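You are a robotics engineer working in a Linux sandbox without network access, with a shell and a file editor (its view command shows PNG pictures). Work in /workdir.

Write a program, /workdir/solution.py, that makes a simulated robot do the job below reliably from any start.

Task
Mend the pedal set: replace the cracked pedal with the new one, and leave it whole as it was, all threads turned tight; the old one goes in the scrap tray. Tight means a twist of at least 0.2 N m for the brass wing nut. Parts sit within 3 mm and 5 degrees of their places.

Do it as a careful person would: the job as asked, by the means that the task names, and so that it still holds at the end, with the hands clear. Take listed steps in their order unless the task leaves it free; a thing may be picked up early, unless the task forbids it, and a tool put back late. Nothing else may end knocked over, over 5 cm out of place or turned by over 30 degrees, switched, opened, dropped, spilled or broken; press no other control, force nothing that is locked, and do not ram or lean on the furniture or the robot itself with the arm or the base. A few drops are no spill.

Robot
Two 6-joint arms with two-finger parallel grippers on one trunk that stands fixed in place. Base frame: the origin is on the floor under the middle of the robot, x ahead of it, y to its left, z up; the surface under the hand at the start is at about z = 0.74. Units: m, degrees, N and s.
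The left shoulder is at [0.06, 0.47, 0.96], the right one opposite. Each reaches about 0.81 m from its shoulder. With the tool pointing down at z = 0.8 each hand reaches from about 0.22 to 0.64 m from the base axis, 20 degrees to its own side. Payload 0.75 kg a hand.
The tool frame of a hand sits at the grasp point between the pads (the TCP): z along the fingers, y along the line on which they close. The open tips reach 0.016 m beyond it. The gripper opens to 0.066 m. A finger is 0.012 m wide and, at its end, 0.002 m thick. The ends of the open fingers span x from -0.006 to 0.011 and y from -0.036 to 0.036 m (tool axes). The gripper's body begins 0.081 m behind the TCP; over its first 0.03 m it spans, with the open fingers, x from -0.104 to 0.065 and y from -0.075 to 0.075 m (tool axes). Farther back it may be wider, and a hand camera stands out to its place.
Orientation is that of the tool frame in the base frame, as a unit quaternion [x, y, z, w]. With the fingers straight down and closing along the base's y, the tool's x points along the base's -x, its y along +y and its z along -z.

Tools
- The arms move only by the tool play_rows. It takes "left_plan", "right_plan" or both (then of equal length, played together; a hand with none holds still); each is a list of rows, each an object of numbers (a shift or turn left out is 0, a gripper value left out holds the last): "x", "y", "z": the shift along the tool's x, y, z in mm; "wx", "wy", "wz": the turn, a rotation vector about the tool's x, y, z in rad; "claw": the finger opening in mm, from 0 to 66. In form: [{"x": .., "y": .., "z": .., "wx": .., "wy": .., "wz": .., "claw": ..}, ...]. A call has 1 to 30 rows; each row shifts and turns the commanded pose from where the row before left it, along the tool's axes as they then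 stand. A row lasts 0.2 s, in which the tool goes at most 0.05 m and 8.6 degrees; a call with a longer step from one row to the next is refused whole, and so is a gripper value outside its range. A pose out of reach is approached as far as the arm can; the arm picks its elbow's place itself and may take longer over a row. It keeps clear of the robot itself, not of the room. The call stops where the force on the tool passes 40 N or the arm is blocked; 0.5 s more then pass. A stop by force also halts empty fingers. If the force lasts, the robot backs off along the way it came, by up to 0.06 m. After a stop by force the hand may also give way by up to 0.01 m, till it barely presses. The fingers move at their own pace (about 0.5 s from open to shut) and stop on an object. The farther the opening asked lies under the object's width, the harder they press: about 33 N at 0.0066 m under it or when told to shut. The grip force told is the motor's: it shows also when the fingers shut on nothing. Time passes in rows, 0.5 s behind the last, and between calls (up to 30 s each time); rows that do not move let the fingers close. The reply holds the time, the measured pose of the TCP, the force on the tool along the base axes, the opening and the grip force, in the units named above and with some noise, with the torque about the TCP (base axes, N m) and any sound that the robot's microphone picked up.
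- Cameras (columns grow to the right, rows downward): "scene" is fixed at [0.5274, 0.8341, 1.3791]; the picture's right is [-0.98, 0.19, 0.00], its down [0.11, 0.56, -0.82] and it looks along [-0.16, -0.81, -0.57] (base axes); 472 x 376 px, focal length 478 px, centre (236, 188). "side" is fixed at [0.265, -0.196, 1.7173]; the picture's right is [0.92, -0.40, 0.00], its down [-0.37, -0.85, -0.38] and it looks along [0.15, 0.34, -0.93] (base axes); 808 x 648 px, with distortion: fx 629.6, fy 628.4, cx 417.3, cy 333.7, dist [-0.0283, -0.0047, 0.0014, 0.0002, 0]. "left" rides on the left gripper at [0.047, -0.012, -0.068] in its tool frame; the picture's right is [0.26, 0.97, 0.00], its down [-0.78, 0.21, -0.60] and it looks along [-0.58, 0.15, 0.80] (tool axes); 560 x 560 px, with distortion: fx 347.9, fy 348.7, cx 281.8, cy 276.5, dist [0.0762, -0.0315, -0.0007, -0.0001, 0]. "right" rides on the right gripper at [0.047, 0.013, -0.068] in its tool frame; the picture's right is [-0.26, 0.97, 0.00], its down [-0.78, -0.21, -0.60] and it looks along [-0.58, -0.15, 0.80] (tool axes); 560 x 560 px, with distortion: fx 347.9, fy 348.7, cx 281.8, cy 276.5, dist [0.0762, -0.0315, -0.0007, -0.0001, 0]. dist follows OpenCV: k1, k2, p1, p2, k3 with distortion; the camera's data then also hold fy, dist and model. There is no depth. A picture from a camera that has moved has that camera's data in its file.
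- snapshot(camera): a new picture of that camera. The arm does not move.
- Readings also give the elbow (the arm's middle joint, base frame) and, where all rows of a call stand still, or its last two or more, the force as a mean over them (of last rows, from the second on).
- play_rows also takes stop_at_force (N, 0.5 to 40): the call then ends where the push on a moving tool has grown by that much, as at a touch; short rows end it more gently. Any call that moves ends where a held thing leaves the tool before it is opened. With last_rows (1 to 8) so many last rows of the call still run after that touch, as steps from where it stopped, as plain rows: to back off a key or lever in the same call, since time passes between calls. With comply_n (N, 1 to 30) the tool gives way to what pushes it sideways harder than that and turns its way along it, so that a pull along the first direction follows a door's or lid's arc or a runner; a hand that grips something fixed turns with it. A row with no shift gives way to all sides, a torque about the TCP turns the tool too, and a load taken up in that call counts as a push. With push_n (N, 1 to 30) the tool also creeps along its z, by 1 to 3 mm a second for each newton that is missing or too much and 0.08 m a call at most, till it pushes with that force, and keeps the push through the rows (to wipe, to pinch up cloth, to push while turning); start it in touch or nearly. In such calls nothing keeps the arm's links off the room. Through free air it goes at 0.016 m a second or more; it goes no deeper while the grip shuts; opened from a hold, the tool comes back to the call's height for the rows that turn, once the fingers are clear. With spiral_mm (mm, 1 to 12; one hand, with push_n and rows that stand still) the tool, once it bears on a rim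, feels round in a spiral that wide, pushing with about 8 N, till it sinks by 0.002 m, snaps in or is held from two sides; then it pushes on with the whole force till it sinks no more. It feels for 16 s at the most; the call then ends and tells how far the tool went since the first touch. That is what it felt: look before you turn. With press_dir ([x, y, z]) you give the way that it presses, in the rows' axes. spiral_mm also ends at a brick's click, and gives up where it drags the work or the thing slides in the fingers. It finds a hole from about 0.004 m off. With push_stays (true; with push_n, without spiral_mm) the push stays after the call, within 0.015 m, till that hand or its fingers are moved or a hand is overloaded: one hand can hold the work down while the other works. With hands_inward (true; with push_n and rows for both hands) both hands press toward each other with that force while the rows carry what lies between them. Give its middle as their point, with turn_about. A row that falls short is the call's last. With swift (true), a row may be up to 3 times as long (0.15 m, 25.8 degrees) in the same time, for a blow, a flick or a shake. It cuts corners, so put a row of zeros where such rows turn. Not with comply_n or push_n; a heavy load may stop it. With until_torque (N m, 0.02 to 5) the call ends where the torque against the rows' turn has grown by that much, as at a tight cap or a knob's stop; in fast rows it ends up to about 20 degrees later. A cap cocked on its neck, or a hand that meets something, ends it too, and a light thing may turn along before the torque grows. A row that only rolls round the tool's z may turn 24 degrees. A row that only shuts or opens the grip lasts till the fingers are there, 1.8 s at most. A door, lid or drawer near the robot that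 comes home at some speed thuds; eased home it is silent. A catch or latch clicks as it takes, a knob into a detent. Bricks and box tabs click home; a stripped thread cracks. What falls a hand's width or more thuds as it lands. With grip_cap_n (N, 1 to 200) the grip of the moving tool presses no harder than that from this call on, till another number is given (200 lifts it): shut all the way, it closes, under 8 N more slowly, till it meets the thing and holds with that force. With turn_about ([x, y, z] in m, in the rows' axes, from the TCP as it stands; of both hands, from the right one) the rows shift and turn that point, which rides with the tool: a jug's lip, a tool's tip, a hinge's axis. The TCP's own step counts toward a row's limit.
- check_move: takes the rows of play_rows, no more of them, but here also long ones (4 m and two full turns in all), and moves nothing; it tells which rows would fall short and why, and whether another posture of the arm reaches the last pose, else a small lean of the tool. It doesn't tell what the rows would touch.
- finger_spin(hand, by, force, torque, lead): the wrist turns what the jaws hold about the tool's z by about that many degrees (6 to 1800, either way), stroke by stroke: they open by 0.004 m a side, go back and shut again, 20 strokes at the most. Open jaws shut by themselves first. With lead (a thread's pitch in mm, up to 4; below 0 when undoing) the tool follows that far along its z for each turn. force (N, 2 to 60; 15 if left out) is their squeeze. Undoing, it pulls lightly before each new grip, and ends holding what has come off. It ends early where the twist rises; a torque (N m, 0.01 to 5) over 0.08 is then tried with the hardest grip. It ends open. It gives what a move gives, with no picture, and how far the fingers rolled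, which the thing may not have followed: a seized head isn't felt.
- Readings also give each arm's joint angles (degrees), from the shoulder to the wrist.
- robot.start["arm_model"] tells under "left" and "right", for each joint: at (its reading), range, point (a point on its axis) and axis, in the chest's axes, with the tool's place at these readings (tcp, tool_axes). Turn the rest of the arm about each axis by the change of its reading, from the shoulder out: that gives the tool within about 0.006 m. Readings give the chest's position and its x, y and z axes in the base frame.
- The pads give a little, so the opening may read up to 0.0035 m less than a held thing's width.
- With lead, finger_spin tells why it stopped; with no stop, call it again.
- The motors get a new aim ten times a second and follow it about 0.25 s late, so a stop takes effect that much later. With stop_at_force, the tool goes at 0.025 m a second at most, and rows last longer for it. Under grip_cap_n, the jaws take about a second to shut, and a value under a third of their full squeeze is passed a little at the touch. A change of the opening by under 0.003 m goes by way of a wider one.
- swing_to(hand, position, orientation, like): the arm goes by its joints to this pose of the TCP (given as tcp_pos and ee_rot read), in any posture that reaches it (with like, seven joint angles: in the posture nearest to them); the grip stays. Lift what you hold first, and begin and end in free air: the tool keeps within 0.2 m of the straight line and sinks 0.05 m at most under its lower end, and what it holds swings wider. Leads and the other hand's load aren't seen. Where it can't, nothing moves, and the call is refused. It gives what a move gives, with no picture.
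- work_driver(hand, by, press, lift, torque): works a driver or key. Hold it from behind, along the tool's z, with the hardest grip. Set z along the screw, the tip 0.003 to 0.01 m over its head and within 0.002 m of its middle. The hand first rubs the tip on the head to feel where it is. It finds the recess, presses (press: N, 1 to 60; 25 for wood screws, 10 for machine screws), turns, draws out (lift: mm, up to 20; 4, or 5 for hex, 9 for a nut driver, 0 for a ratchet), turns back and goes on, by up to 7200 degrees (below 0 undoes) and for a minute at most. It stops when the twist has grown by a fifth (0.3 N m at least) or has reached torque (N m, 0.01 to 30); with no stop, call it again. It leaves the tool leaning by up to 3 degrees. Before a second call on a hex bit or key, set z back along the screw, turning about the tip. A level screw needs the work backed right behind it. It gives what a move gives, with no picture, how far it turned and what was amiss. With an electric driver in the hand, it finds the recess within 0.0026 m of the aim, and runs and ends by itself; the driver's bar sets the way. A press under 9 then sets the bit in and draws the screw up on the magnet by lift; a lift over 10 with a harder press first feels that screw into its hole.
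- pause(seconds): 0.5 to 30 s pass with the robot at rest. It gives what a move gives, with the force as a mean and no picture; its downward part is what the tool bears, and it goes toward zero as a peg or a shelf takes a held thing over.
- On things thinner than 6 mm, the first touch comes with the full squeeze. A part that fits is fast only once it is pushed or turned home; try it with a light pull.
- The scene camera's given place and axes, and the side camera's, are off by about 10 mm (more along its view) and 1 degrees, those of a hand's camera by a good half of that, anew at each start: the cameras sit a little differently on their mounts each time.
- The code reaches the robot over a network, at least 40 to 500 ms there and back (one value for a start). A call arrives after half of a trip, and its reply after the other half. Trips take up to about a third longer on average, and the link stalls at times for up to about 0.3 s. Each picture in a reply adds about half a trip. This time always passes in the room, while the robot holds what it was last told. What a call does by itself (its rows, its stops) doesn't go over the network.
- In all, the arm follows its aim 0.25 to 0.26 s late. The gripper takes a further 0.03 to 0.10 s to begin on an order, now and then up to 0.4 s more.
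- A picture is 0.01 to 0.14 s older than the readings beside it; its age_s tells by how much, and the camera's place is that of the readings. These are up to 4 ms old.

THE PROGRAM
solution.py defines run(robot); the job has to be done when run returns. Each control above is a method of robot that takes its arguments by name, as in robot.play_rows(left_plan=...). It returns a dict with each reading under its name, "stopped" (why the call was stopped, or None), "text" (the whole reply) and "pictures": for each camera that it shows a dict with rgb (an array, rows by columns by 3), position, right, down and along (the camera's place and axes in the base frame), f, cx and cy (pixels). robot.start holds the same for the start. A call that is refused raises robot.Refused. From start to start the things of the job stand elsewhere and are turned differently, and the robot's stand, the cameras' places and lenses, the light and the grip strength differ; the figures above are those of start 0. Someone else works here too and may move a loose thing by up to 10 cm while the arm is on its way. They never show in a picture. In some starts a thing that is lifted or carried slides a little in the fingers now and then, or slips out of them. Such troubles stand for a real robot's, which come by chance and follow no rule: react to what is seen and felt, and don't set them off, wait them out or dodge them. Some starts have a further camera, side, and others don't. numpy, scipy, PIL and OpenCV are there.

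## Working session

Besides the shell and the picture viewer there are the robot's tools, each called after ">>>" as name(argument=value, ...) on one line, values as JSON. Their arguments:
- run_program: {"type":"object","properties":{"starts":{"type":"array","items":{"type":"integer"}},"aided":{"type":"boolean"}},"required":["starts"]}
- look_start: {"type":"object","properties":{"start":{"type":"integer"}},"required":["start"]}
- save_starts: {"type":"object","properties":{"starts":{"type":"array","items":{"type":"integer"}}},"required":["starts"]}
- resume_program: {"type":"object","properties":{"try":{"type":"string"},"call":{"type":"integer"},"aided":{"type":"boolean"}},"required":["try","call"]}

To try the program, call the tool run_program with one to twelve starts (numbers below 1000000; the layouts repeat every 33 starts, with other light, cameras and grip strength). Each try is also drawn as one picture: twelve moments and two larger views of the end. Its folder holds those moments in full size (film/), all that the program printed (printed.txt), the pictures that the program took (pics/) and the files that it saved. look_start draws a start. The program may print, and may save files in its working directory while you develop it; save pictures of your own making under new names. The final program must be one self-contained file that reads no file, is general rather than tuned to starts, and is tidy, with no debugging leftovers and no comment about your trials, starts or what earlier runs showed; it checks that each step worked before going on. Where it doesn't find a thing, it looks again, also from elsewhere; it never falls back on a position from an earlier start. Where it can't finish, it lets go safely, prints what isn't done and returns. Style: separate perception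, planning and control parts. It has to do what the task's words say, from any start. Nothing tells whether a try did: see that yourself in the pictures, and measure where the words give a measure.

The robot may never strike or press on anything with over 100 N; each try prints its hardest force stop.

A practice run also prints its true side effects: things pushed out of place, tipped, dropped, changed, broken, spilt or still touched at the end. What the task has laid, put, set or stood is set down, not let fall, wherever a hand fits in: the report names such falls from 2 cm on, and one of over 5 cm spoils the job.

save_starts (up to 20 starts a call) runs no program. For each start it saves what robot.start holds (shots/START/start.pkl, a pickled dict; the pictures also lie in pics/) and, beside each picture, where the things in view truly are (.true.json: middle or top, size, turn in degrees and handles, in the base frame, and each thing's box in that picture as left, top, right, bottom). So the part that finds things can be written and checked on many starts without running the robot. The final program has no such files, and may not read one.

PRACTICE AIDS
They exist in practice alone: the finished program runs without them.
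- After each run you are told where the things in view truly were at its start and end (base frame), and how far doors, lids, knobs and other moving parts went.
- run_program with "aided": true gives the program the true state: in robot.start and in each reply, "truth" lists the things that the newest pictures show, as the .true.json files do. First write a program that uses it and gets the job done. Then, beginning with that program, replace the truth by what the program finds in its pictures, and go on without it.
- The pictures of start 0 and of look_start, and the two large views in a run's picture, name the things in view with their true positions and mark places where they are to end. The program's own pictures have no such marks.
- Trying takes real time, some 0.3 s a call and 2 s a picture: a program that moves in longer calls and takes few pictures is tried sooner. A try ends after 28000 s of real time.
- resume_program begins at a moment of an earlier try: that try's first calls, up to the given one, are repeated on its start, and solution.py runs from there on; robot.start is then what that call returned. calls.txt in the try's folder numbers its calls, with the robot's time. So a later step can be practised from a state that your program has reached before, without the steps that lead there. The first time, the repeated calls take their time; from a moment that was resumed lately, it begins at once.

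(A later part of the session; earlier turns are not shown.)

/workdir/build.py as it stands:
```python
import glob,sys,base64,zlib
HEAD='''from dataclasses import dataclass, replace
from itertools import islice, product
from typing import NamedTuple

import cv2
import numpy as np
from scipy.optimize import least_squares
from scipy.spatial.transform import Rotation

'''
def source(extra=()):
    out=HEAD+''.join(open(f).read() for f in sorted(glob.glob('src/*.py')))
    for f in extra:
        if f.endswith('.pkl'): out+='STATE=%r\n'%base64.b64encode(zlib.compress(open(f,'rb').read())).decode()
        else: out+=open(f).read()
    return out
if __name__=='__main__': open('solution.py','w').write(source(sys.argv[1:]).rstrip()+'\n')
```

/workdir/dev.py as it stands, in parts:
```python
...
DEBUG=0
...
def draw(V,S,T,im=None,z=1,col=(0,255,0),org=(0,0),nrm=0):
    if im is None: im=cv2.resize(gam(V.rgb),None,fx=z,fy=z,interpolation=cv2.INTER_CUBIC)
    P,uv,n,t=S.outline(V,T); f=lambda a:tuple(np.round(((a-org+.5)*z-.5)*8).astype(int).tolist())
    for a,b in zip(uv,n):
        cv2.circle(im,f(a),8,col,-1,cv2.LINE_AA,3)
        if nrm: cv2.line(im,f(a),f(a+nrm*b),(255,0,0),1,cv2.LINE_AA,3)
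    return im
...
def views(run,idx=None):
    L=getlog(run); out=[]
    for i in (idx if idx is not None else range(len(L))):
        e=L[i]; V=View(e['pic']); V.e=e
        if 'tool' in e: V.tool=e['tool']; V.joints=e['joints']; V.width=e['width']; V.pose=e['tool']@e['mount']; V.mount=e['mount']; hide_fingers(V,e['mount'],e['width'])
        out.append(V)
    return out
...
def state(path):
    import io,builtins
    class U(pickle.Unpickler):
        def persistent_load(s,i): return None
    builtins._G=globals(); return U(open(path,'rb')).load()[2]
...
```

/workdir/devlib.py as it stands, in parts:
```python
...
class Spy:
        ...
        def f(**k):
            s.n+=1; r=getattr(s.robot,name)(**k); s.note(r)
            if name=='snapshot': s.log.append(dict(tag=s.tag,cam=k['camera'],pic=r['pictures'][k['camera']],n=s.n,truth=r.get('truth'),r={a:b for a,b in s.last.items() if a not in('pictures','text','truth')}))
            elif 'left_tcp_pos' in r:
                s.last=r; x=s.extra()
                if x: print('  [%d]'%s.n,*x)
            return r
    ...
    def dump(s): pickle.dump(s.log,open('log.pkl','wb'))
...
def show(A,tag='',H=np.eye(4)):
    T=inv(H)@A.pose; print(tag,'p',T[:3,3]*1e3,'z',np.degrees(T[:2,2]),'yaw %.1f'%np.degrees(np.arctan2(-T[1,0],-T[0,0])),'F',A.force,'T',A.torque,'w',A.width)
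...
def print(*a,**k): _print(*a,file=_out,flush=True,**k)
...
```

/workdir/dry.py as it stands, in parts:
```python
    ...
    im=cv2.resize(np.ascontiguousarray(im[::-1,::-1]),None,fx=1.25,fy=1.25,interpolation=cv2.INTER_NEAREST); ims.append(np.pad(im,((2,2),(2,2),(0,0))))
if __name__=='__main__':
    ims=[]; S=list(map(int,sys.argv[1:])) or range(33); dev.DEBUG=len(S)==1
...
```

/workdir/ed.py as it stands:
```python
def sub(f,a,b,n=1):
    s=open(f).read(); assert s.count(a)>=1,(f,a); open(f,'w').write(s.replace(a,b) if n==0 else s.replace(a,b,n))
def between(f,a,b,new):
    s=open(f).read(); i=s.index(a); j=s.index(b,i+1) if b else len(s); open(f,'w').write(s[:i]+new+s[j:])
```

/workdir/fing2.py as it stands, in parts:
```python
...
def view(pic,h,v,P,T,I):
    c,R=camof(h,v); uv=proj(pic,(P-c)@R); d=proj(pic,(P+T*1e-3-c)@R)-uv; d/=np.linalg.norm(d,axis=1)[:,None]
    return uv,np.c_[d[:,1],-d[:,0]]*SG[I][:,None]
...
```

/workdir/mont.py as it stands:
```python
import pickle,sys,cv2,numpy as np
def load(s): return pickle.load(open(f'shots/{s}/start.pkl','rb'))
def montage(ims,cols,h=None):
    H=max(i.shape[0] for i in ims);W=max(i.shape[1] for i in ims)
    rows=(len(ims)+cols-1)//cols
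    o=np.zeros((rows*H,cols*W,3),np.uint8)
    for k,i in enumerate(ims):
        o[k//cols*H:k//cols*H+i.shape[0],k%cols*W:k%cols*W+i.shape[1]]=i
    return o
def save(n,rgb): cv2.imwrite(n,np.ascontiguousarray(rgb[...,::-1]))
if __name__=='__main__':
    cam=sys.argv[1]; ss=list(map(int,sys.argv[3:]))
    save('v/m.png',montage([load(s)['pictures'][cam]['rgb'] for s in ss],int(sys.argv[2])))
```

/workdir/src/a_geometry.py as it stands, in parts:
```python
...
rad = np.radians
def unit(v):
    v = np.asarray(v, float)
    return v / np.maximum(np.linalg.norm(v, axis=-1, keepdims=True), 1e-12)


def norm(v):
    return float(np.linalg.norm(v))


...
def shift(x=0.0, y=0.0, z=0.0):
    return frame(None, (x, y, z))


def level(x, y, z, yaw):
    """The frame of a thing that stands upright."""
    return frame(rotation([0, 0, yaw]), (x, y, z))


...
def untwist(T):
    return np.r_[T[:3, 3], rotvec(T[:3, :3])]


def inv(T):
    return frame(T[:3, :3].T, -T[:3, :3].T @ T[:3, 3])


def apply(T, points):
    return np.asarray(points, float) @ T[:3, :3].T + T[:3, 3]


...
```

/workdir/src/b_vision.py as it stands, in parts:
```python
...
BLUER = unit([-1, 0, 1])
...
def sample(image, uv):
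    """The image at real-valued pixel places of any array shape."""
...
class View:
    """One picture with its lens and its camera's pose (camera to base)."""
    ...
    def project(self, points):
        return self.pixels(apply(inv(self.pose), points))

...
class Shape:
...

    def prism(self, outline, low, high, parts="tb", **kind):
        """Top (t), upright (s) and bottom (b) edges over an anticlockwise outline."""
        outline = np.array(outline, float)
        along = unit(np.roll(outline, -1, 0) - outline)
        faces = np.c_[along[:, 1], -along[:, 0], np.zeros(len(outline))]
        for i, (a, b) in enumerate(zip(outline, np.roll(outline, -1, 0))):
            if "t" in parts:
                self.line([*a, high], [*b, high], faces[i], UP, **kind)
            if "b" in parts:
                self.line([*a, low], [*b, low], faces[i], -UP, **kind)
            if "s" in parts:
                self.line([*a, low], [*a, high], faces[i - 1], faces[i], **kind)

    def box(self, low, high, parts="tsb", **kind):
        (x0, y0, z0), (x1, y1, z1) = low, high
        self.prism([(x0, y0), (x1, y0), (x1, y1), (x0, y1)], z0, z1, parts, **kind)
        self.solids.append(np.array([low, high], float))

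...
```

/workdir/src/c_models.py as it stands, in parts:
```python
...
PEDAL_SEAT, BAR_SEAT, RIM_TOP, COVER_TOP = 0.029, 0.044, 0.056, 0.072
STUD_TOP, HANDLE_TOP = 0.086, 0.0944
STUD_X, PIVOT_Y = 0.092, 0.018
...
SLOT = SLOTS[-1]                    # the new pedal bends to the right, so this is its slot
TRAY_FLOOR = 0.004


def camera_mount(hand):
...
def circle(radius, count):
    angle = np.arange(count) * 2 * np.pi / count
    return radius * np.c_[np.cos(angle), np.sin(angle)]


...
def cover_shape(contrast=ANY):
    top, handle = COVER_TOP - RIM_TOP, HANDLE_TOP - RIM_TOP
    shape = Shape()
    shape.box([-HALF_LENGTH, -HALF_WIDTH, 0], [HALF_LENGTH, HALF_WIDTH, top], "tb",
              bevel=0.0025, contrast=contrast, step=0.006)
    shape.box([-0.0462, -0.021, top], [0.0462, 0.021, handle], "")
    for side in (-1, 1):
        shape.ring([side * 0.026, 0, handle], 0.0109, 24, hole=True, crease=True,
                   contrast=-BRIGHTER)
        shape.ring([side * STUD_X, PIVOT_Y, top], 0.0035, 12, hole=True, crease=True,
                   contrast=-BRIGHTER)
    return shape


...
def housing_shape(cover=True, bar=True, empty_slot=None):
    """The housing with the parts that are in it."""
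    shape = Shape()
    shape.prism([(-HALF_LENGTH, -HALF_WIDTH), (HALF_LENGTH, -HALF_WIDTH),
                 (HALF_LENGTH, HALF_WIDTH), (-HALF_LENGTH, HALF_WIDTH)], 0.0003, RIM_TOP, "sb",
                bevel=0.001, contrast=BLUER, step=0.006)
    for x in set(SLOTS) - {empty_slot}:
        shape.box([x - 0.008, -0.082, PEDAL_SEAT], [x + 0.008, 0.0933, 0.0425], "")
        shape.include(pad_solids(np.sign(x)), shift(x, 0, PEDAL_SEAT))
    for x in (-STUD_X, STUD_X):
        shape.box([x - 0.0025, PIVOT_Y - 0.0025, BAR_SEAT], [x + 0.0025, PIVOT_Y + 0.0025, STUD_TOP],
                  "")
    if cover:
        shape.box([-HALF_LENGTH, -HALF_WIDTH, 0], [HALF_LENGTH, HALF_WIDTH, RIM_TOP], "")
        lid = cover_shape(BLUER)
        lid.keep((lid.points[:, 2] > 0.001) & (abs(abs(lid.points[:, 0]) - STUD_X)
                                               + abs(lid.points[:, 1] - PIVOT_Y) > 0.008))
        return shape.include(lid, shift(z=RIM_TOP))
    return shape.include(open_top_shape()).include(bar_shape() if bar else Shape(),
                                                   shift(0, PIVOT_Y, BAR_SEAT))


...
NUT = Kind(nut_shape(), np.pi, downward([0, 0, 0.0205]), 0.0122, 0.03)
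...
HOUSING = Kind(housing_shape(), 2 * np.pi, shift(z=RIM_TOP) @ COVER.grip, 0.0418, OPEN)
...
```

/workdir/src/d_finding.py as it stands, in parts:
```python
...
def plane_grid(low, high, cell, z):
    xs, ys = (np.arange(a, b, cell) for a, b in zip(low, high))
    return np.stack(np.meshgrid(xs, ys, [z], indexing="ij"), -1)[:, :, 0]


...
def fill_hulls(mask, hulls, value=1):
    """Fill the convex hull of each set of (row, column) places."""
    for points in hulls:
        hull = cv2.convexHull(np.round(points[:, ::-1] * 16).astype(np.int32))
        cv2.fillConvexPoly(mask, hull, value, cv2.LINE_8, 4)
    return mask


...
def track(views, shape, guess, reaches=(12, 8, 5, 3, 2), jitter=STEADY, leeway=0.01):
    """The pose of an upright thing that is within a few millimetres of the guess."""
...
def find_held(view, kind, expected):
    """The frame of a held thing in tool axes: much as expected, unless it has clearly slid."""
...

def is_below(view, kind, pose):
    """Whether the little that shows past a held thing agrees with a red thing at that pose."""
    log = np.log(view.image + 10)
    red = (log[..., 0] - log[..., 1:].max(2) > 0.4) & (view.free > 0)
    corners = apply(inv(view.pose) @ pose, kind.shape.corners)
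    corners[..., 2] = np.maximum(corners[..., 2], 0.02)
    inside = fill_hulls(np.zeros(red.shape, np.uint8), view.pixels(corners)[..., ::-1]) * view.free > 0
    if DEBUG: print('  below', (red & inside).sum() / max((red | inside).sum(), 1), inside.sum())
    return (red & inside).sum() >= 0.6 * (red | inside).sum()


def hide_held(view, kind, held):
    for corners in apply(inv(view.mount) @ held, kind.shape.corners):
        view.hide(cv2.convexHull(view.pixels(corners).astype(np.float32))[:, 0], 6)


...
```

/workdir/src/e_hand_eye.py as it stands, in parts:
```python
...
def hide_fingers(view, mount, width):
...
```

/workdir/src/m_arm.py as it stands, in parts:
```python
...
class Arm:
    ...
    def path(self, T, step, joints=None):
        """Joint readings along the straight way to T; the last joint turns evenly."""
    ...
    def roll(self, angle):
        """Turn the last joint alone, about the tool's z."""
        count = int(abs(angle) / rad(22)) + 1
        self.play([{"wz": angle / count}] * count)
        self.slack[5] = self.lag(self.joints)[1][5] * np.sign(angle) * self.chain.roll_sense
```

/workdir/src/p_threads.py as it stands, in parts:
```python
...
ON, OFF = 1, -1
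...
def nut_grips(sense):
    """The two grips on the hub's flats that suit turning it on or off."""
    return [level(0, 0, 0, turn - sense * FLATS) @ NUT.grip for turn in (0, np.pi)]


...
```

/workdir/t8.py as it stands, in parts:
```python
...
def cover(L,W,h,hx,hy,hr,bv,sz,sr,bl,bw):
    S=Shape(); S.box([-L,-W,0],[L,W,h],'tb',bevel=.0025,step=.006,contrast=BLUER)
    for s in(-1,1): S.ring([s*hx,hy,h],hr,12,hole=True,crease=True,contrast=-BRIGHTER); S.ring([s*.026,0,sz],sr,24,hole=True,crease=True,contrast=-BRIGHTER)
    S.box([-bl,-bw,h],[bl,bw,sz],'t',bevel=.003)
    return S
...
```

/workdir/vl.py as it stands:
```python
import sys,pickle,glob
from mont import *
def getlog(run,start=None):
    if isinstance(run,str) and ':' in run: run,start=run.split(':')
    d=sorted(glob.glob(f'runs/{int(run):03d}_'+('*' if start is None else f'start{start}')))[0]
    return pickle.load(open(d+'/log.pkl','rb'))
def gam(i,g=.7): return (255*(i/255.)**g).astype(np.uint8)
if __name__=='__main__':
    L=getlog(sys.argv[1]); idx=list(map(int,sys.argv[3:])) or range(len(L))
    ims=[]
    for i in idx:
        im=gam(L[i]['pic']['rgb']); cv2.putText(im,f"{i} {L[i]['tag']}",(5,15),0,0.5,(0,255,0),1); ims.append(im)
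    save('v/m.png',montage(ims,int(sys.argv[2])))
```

View /workdir/v/m.png

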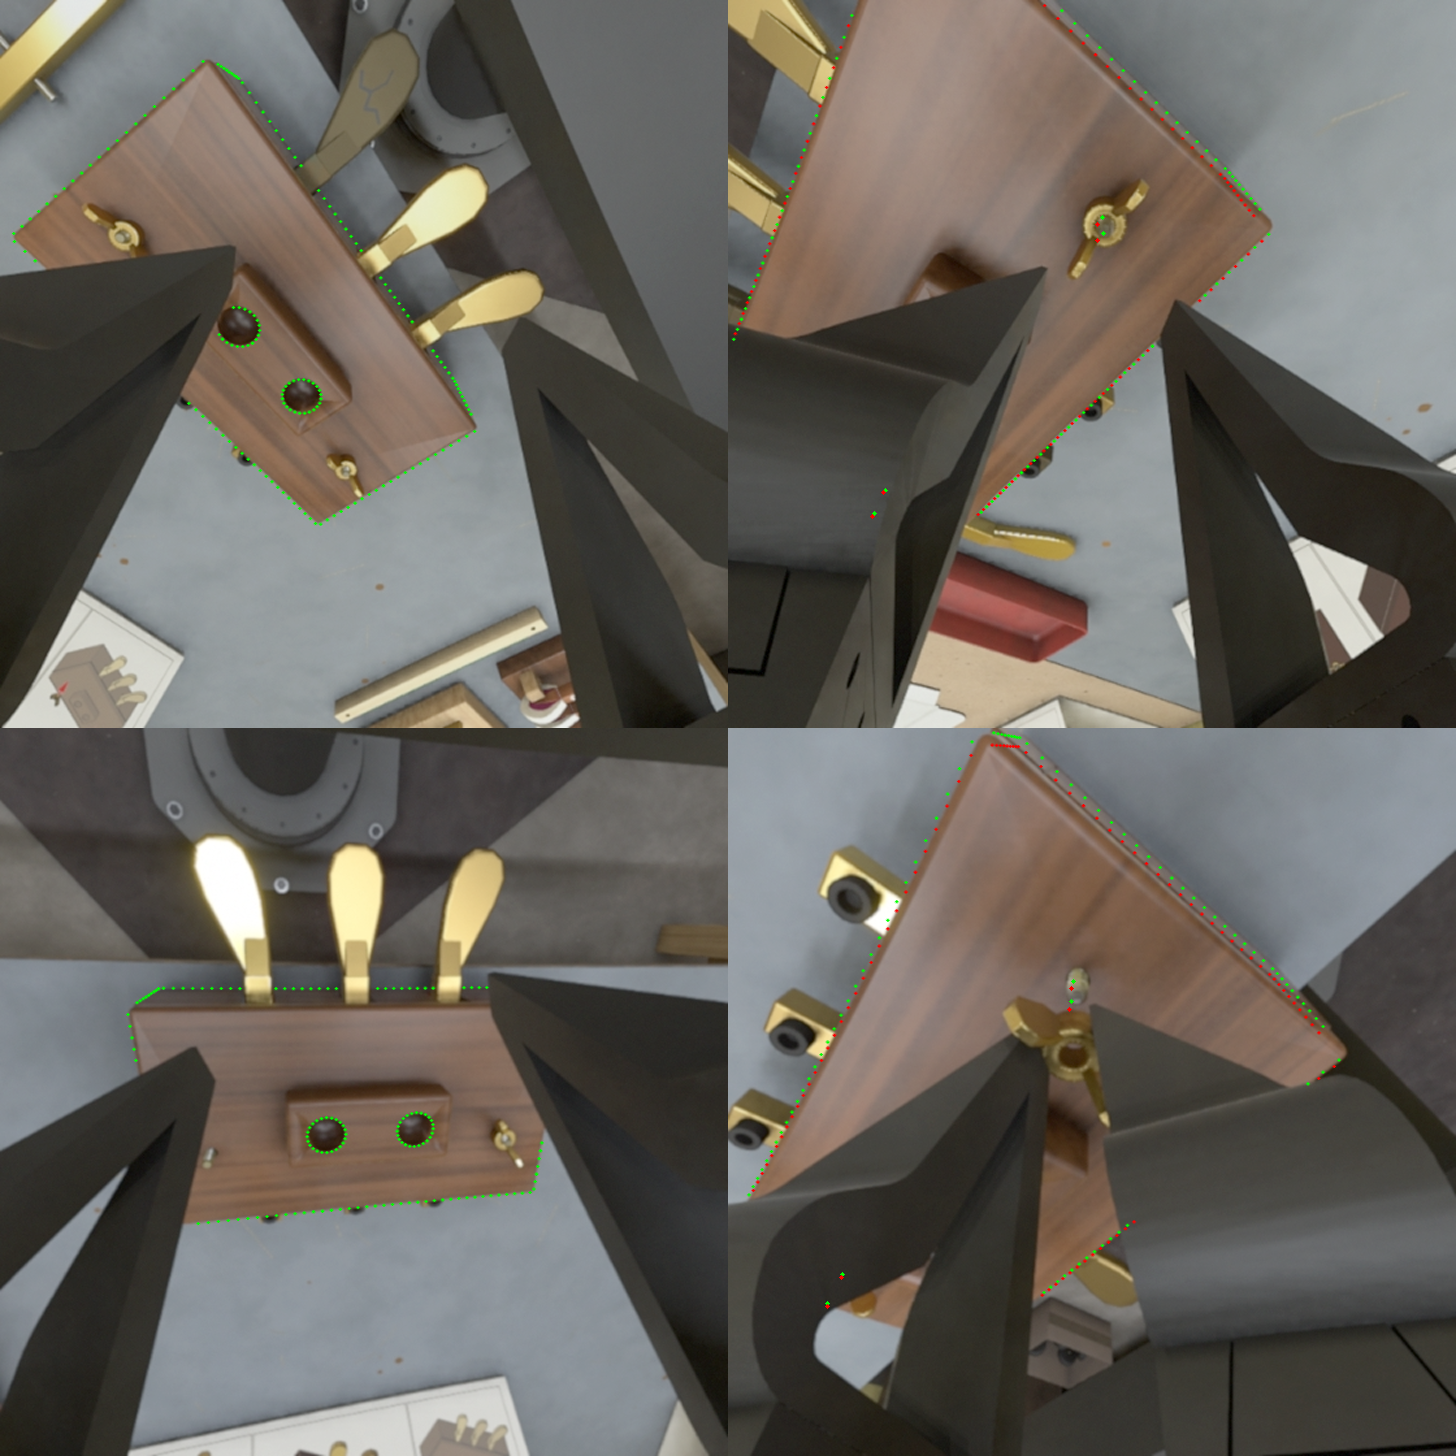

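```bash
cd /workdir && cat > p1.py <<'EOF'
from ed import *
sub('src/b_vision.py','''    def prism(self, outline, low, high, parts="tb", **kind):
        """Top (t), upright (s) and bottom (b) edges over an anticlockwise outline."""
        outline = np.array(outline, float)
        along = unit(np.roll(outline, -1, 0) - outline)
        faces = np.c_[along[:, 1], -along[:, 0], np.zeros(len(outline))]
''','''    def prism(self, outline, low, high, parts="tb", gloss=0.0, **kind):
        """Top (t), upright (s) and bottom (b) edges over an anticlockwise outline.

        A wall that is seen at less than the angle `gloss` mirrors the bench, and does not show.
        """
        outline = np.array(outline, float)
        along = unit(np.roll(outline, -1, 0) - outline)
        faces = np.c_[along[:, 1], -along[:, 0], np.full(len(outline), -gloss)]
''')
sub('src/c_models.py','''              bevel=0.0025, contrast=contrast, step=0.006)''','''              VARNISH, bevel=0.0025, contrast=contrast, step=0.006)''')
sub('src/c_models.py','''                bevel=0.001, contrast=BLUER, step=0.006)''','''                VARNISH, bevel=0.001, contrast=BLUER, step=0.006)''')
sub('src/c_models.py','''TRAY_FLOOR = 0.004
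''','''TRAY_FLOOR = 0.004
VARNISH = rad(8)
''')
sub('src/b_vision.py','''    def box(self, low, high, parts="tsb", **kind):
        (x0, y0, z0), (x1, y1, z1) = low, high
        self.prism([(x0, y0), (x1, y0), (x1, y1), (x0, y1)], z0, z1, parts, **kind)''','''    def box(self, low, high, parts="tsb", gloss=0.0, **kind):
        (x0, y0, z0), (x1, y1, z1) = low, high
        self.prism([(x0, y0), (x1, y0), (x1, y1), (x0, y1)], z0, z1, parts, gloss, **kind)''')
EOF
python3 p1.py
cat > t31.py <<'EOF'
# collect close views of studs and seated nuts
from dev import *
import os
out=[]
for d in sorted(glob.glob('runs/02[789]_*')):
    if not os.path.exists(d+'/log.pkl'): continue
    L=pickle.load(open(d+'/log.pkl','rb')); run='%d:%s'%(int(d[5:8]),d.split('start')[1])
    for tag,k,x in (('take_off_leftnut',3,-1),('take_off_rightnut',4,1),('fasten_leftnut',11,-1),('fasten_rightnut',12,1)):
        if not os.path.exists(d+'/state_%d.pkl'%k): continue
        H=state(d+'/state_%d.pkl'%k).scene.poses['housing']
        for i,e in enumerate(L):
            if e['tag']!=tag or 'tool' not in e: continue
            p=apply(inv(H),e['tool'][:3,3])
            if tag[0]=='f' and e['width']>.06 and p[2]>.16 and abs(p[0])<.3:
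                V=views(run,[i])[0]; T,f=track([V],HOUSING.shape,H)
                if f.share>.8 and f.count>90: H=T
            if norm(p[:2]-[x*STUD_X,PIVOT_Y])<.008 and (e['width']>.02)==(tag[0]=='t'):
                out.append(dict(run=run,i=i,e=e,H=H,x=x,kind='nut' if tag[0]=='t' else 'stud',z=p[2]))
                print(run,i,tag,'%.3f %.3f'%(p[2],e['width']),end=' | ')
pickle.dump(out,open('close.pkl','wb')); print(len(out))
EOF
python3 t31.py
```

```text
27:0 42 take_off_leftnut 0.147 0.030 | 27:0 45 take_off_rightnut 0.150 0.030 | 27:0 86 fasten_leftnut 0.127 0.012 | 27:0 87 fasten_leftnut 0.103 0.012 | 27:0 92 fasten_rightnut 0.121 0.012 | 27:0 93 fasten_rightnut 0.098 0.012 | 27:1 33 take_off_leftnut 0.149 0.030 | 27:1 36 take_off_rightnut 0.147 0.030 | 27:1 97 fasten_leftnut 0.124 0.012 | 27:1 98 fasten_leftnut 0.099 0.012 | 27:1 103 fasten_rightnut 0.122 0.012 | 27:1 104 fasten_rightnut 0.100 0.012 | 27:24 45 take_off_leftnut 0.149 0.030 | 27:24 48 take_off_rightnut 0.148 0.030 | 28:11 34 take_off_leftnut 0.146 0.030 | 28:11 37 take_off_rightnut 0.146 0.030 | 28:2 41 take_off_leftnut 0.147 0.030 | 28:2 44 take_off_rightnut 0.147 0.029 | 28:2 81 fasten_leftnut 0.124 0.012 | 28:2 82 fasten_leftnut 0.101 0.012 | 28:2 87 fasten_rightnut 0.121 0.012 | 28:2 88 fasten_rightnut 0.098 0.012 | 28:3 31 take_off_leftnut 0.150 0.030 | 28:3 34 take_off_rightnut 0.147 0.030 | 28:3 73 fasten_leftnut 0.124 0.012 | 28:3 74 fasten_leftnut 0.099 0.012 | 28:3 79 fasten_rightnut 0.122 0.012 | 28:3 80 fasten_rightnut 0.101 0.012 | 28:5 34 take_off_leftnut 0.145 0.029 | 28:5 37 take_off_rightnut 0.147 0.029 | 28:5 87 fasten_leftnut 0.121 0.012 | 28:5 88 fasten_leftnut 0.099 0.012 | 28:5 93 fasten_rightnut 0.121 0.012 | 28:5 94 fasten_rightnut 0.098 0.012 | 28:9 40 take_off_leftnut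 0.146 0.030 | 28:9 43 take_off_rightnut 0.148 0.030 | 28:9 80 fasten_leftnut 0.124 0.012 | 28:9 81 fasten_leftnut 0.100 0.012 | 28:9 86 fasten_rightnut 0.122 0.012 | 28:9 87 fasten_rightnut 0.099 0.012 | 29:10 31 take_off_leftnut 0.146 0.030 | 29:10 34 take_off_rightnut 0.147 0.030 | 29:10 75 fasten_leftnut 0.120 0.012 | 29:10 76 fasten_leftnut 0.100 0.012 | 29:10 81 fasten_rightnut 0.124 0.012 | 29:10 82 fasten_rightnut 0.122 0.012 | 29:10 83 fasten_rightnut 0.101 0.012 | 29:12 38 take_off_leftnut 0.149 0.030 | 29:12 41 take_off_rightnut 0.149 0.030 | 29:12 78 fasten_leftnut 0.121 0.012 | 29:12 79 fasten_leftnut 0.101 0.012 | 29:12 84 fasten_rightnut 0.123 0.012 | 29:12 85 fasten_rightnut 0.121 0.012 | 29:12 86 fasten_rightnut 0.120 0.012 | 29:14 34 take_off_leftnut 0.146 0.030 | 29:14 37 take_off_rightnut 0.147 0.030 | 29:14 74 fasten_leftnut 0.122 0.012 | 29:14 75 fasten_leftnut 0.101 0.012 | 29:14 80 fasten_rightnut 0.121 0.012 | 29:14 81 fasten_rightnut 0.100 0.012 | 29:15 34 take_off_leftnut 0.145 0.030 | 29:15 37 take_off_rightnut 0.147 0.030 | 29:15 76 fasten_leftnut 0.121 0.012 | 29:15 77 fasten_leftnut 0.102 0.012 | 29:15 82 fasten_rightnut 0.122 0.012 | 29:15 83 fasten_rightnut 0.098 0.012 | 29:16 40 take_off_leftnut 0.146 0.030 | 29:16 43 take_off_rightnut 0.146 0.030 | 29:17 39 take_off_leftnut 0.148 0.030 | 29:17 42 take_off_rightnut 0.144 0.029 | 29:17 79 fasten_leftnut 0.123 0.012 | 29:17 80 fasten_leftnut 0.099 0.012 | 29:17 85 fasten_rightnut 0.122 0.012 | 29:17 86 fasten_rightnut 0.099 0.012 | 29:24 36 take_off_leftnut 0.149 0.029 | 29:7 51 take_off_leftnut 0.148 0.030 | 29:7 54 take_off_rightnut 0.144 0.030 | 29:7 91 fasten_leftnut 0.125 0.012 | 29:7 92 fasten_leftnut 0.099 0.012 | 29:7 97 fasten_rightnut 0.121 0.012 | 29:7 98 fasten_rightnut 0.099 0.012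 | 29:9 38 take_off_leftnut 0.148 0.030 | 29:9 41 take_off_rightnut 0.146 0.030 | 29:9 78 fasten_leftnut 0.122 0.013 | 29:9 79 fasten_leftnut 0.100 0.013 | 29:9 84 fasten_rightnut 0.121 0.012 | 29:9 85 fasten_rightnut 0.099 0.012 | 87
```

```bash
cd /workdir && cat > t32.py <<'EOF'
from dev import *
C=pickle.load(open('close.pkl','rb'))
def mk(c):
    e=c['e']; V=View(e['pic']); V.tool=e['tool']; V.joints=e['joints']; V.width=e['width']; V.pose=e['tool']@e['mount']; V.mount=e['mount']; hide_fingers(V,e['mount'],e['width']); return V
def crop(V,p,r=30,z=3):
    c=V.project(p); o=c-r
    return cv2.warpAffine(gam(V.rgb),np.array([[z,0,(.5-o[0])*z-.5],[0,z,(.5-o[1])*z-.5]]),(2*r*z,2*r*z),flags=cv2.INTER_CUBIC),o
if __name__=='__main__':
  ims=[]
  for c in C:
    if c['kind']=='stud' and c['z']>.11:
        V=mk(c); P=c['H']@shift(c['x']*STUD_X,PIVOT_Y)
        im,o=crop(V,apply(P,[0,0,.08]),r=35)
        for z in(COVER_TOP,STUD_TOP): cv2.circle(im,tuple(((V.project(apply(P,[0,0,z]))-o+.5)*3).astype(int).tolist()),2,(0,255,0),-1)
        cv2.putText(im,'%s %d'%(c['run'],c['i']),(4,14),0,.45,(0,255,0),1); ims.append(im)
  save('v/m.png',montage(ims,7))
EOF
python3 t32.py
```

```text
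(no output)
```

View /workdir/v/m.png

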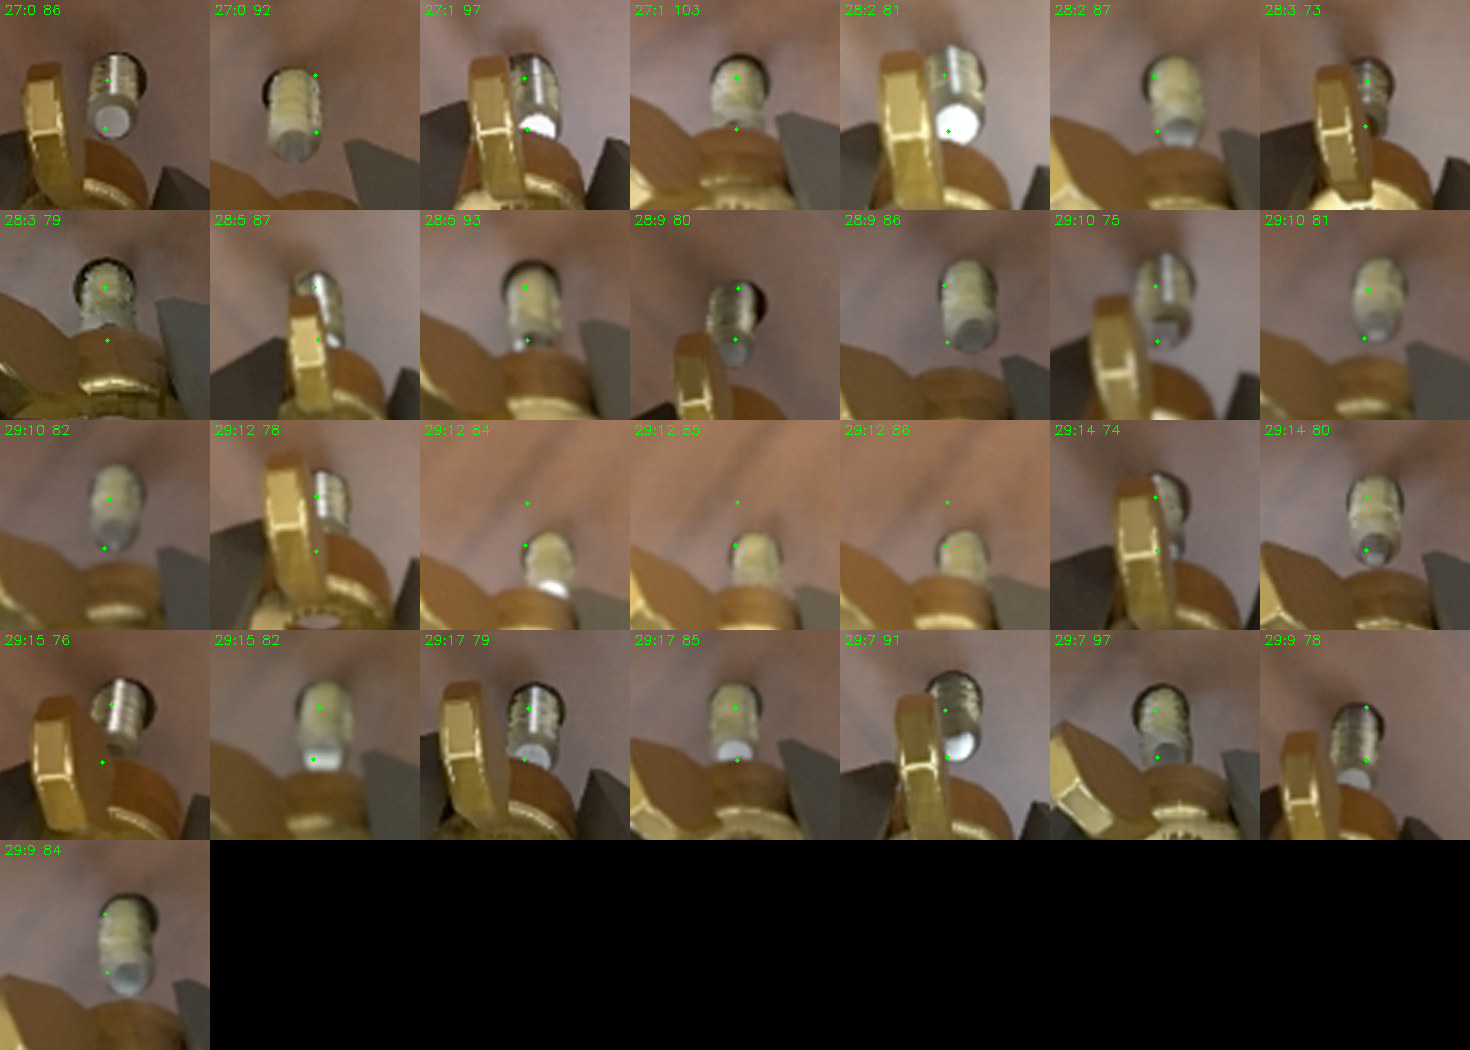

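```bash
cd /workdir && cat > p2.py <<'EOF'
from ed import *
sub('src/d_finding.py','''def is_below(view''','''def find_seated_nut(view, guess):
    """The pose of a nut on its stud, whichever way its wings point, or None."""
    pose, fit = max((track([view], NUT.shape, guess @ level(0, 0, 0, yaw), (12, 7, 4, 2.5, 2))
                     for yaw in rad(np.arange(-80, 81, 20))), key=lambda found: found[1].count)
    if DEBUG: print('  seated nut %.2f %d' % (fit.share, fit.count), untwist(inv(guess) @ pose)[[0, 1, 5]] * 1e3)
    return pose if fit.share > 0.7 and fit.count >= 35 else None


def find_stud(view, foot):
    """How far a bare stud is from the frame `foot`, or None: it is less red than the cover."""
    def mean(mask):
        total, count = (cv2.filter2D(image, -1, mask.astype(np.float32))
                        for image in (paleness * view.free, view.free))
        return total / np.maximum(count, 0.5 * mask.sum())

    log, top = np.log(view.image + 10), STUD_TOP - COVER_TOP
    paleness = log[..., 1] - log[..., 0]
    paleness -= np.median(sample(paleness, view.project(apply(foot, np.c_[circle(0.01, 40), [0] * 40]))))
    points = apply(foot, [(*p, z) for radius, z in ((0.003, 0), (0.003, top - 0.003), (0.002, top))
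                          for p in circle(radius, 16)])
    outline = view.project(points) - view.project(points.mean(0))
    inside = fill_hulls(np.zeros((81, 81), np.uint8), [outline[:, ::-1] + 40])
    score = mean(inside) - mean(cv2.dilate(inside, np.ones((9, 9), np.uint8)) - inside)
    shifts = plane_grid((-0.008, -0.008), (0.008, 0.008), 0.0002, 0).reshape(-1, 3)
    score = sample(score, view.project(points.mean(0) + shifts))
    if DEBUG: print('  stud %.2f' % score.max(), shifts[score.argmax()] * 1e3)
    return shifts[score.argmax()] if score.max() > 0.08 else None


def is_below(view''')
EOF
python3 p2.py
cat > t33.py <<'EOF'
from t32 import *
import dev,sys
dev.DEBUG=1
ims=[]
for c in C:
    V=mk(c); P=c['H']@shift(c['x']*STUD_X,PIVOT_Y,COVER_TOP)
    if sys.argv[1]=='stud' and c['kind']=='stud' and c['z']>.11:
        dev.DEBUG=0; held=find_held(V,NUT,inv(nut_grips(ON)[0])); hide_held(V,NUT,held); dev.DEBUG=1
        print(c['run'],c['i'],end=''); d=find_stud(V,P)
        im,o=crop(V,apply(P,[0,0,.008]),r=35)
        if d is not None:
          for r,z in((.003,0),(.002,.014)):
            for p in circle(r,8): cv2.circle(im,tuple(((V.project(apply(P,[*p,z])+d)-o+.5)*3).astype(int).tolist()),1,(0,255,0),-1)
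    elif sys.argv[1]=='nut' and c['kind']=='nut':
        H,f=track([V],HOUSING.shape,c['H'],(20,12,8,5,3,2)); P=H@shift(c['x']*STUD_X,PIVOT_Y,COVER_TOP)
        print(c['run'],c['i'],'%.2f %d'%(f.share,f.count),f.x*1e3,end=''); T=find_seated_nut(V,P)
        im,o=crop(V,apply(P,[0,0,.01]),r=52,z=2)
        if T is not None: draw(V,NUT.shape,inv(V.pose)@T,im,2,org=o)
    else: continue
    cv2.putText(im,'%s %d'%(c['run'],c['i']),(4,14),0,.45,(0,255,0),1); ims.append(im)
save('v/m%s.png'%sys.argv[1],montage(ims,7))
EOF
python3 t33.py stud; python3 t33.py nut
```

```text
27:0 86  stud 0.18 [-0.8  0.2  0. ]
27:0 92  stud 0.15 [0.4 3.  0. ]
27:1 97  stud 0.08 [-2.4  1.   0. ]
27:1 103  stud 0.09 [ 1. -0.  0.]
28:2 81  stud 0.12 [-1.6  0.6  0. ]
28:2 87  stud 0.14 [-2.  -1.2  0. ]
28:3 73  stud 0.06 [ 2.4 -7.   0. ]
28:3 79  stud 0.09 [ 1.6 -0.8  0. ]
28:5 87  stud 0.05 [ 1.4 -3.6  0. ]
28:5 93  stud 0.13 [-0.8 -0.2  0. ]
28:9 80  stud 0.15 [1.4 1.  0. ]
28:9 86  stud 0.15 [-1.6 -1.6  0. ]
29:10 75  stud 0.11 [-0.8 -1.4  0. ]
29:10 81  stud 0.14 [-0.2 -2.   0. ]
29:10 82  stud 0.15 [ 0.2 -1.8  0. ]
29:12 78  stud 0.05 [-1.2 -8.   0. ]
29:12 84  stud 0.12 [-5.8  2.6  0. ]
29:12 85  stud 0.09 [-4.   2.6  0. ]
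29:12 86  stud 0.07 [-5.2  1.4  0. ]
29:14 74  stud 0.05 [-0.  -5.2  0. ]
29:14 80  stud 0.12 [-0.8 -0.6  0. ]
29:15 76  stud 0.15 [-1.8  0.8  0. ]
29:15 82  stud 0.13 [-0.4 -0.8  0. ]
29:17 79  stud 0.16 [-0.6  0.4  0. ]
29:17 85  stud 0.14 [ 0.4 -0.4  0. ]
29:7 91  stud 0.08 [-2.2  0.8  0. ]
29:7 97  stud 0.15 [-0.8 -0.   0. ]
29:9 78  stud 0.16 [2.8 1.6 0. ]
29:9 84  stud 0.14 [-2.  -0.8  0. ]
27:0 42 0.69 43 [-0.314 -0.504 -0.056]  seated nut 0.91 70 [-0.354  0.611  1.245]
27:0 45 1.00 42 [-4.352  1.348 -0.781]  seated nut 0.81 70 [-0.376 -0.038 -9.71 ]
27:1 33 0.90 60 [-0.216  0.674  3.541]  seated nut 0.94 73 [-0.435 -0.487 -0.455]
27:1 36 0.97 39 [ 0.499 -0.981  7.738]  seated nut 0.86 73 [-0.206  0.309 -4.577]
27:24 45 0.89 62 [-0.428  0.283  0.578]  seated nut 0.94 73 [-0.446 -0.401 -2.542]
27:24 48 1.00 33 [-4.895  0.577 -8.767]  seated nut 0.88 73 [0.017 0.31  2.733]
28:11 34 0.88 51 [-0.241 -0.717 -0.932]  seated nut 0.95 73 [-0.188 -0.009 -5.433]
28:11 37 1.00 41 [-2.012  2.042  6.055]  seated nut 0.84 70 [ -0.232   0.006 -13.029]
28:2 41 0.84 43 [ 0.239 -1.275 -0.913]  seated nut 0.92 73 [-0.457 -0.103 -4.729]
28:2 44 0.90 44 [ 4.144 -0.581 20.085]  seated nut 0.76 63 [ -0.647   0.062 -13.553]
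28:3 31 0.92 61 [-0.095  0.107  0.757]  seated nut 0.96 74 [-0.449 -0.449  0.411]
28:3 34 1.00 38 [-3.76  -0.562 -1.208]  seated nut 0.87 72 [-0.123  0.008 -6.684]
28:5 34 0.89 63 [0.239 0.23  0.785]  seated nut 0.94 72 [-0.257 -0.123 -6.441]
28:5 37 1.00 39 [-4.161  2.252 -8.818]  seated nut 0.82 68 [-0.262 -0.041 -9.035]
28:9 40 0.87 55 [ 0.73  -1.098  0.075]  seated nut 0.83 65 [ 0.394  0.168 -7.039]
28:9 43 0.98 44 [ 1.398 -2.12  16.912]  seated nut 0.81 67 [ -0.312   0.007 -13.151]
29:10 31 0.85 55 [-0.139 -2.231 -1.828]  seated nut 0.88 69 [-0.215 -0.059 -2.11 ]
29:10 34 1.00 44 [-0.63   0.668  3.318]  seated nut 0.86 73 [-0.419  0.186 -2.676]
29:12 38 0.85 51 [-0.208 -0.634 -0.98 ]  seated nut 0.84 65 [-0.363 -0.223 -2.131]
29:12 41 0.98 41 [-0.124 -1.13   5.238]  seated nut 0.86 73 [ 0.151  0.051 -1.787]
29:14 34 0.85 47 [-0.322 -0.9   -0.938]  seated nut 0.94 74 [-0.029  0.238 -3.19 ]
29:14 37 1.00 49 [ 1.937 -0.751  5.066]  seated nut 0.82 70 [ -0.467  -0.078 -11.831]
29:15 34 0.86 50 [-0.683 -1.182 -0.747]  seated nut 0.88 69 [-0.289 -0.143 -1.144]
29:15 37 0.95 39 [-1.652 -3.358 -3.65 ]  seated nut 0.87 76 [-0.421  0.183 -5.162]
29:16 40 0.55 39 [-0.936  1.038  3.672]  seated nut 0.91 71 [-0.812 -1.315 -6.611]
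29:16 43 1.00 45 [ -3.861  -3.732 -11.623]  seated nut 0.81 69 [ -0.144   0.002 -14.782]
29:17 39 0.78 49 [-0.328 -0.228 -1.343]  seated nut 0.91 70 [-0.198 -0.219 -1.289]
29:17 42 1.00 47 [ -5.242   1.855 -11.656]  seated nut 0.77 64 [ -0.428  -0.112 -11.714]
29:24 36 0.91 63 [-0.439 -0.048 -1.795]  seated nut 0.95 74 [-0.677 -0.568 -3.633]
29:7 51 0.93 63 [-0.499  0.203  3.271]  seated nut 0.96 76 [-0.525 -0.523 -2.3  ]
29:7 54 1.00 40 [-1.512  0.667 -2.759]  seated nut 0.87 72 [-0.228 -0.057 -9.727]
29:9 38 0.90 60 [1.658 0.368 1.069]  seated nut 0.87 67 [ 0.054  0.098 -6.66 ]
29:9 41 1.00 45 [ 1.145 -1.28   6.535]  seated nut 0.86 71 [ -0.393   0.113 -10.549]
```

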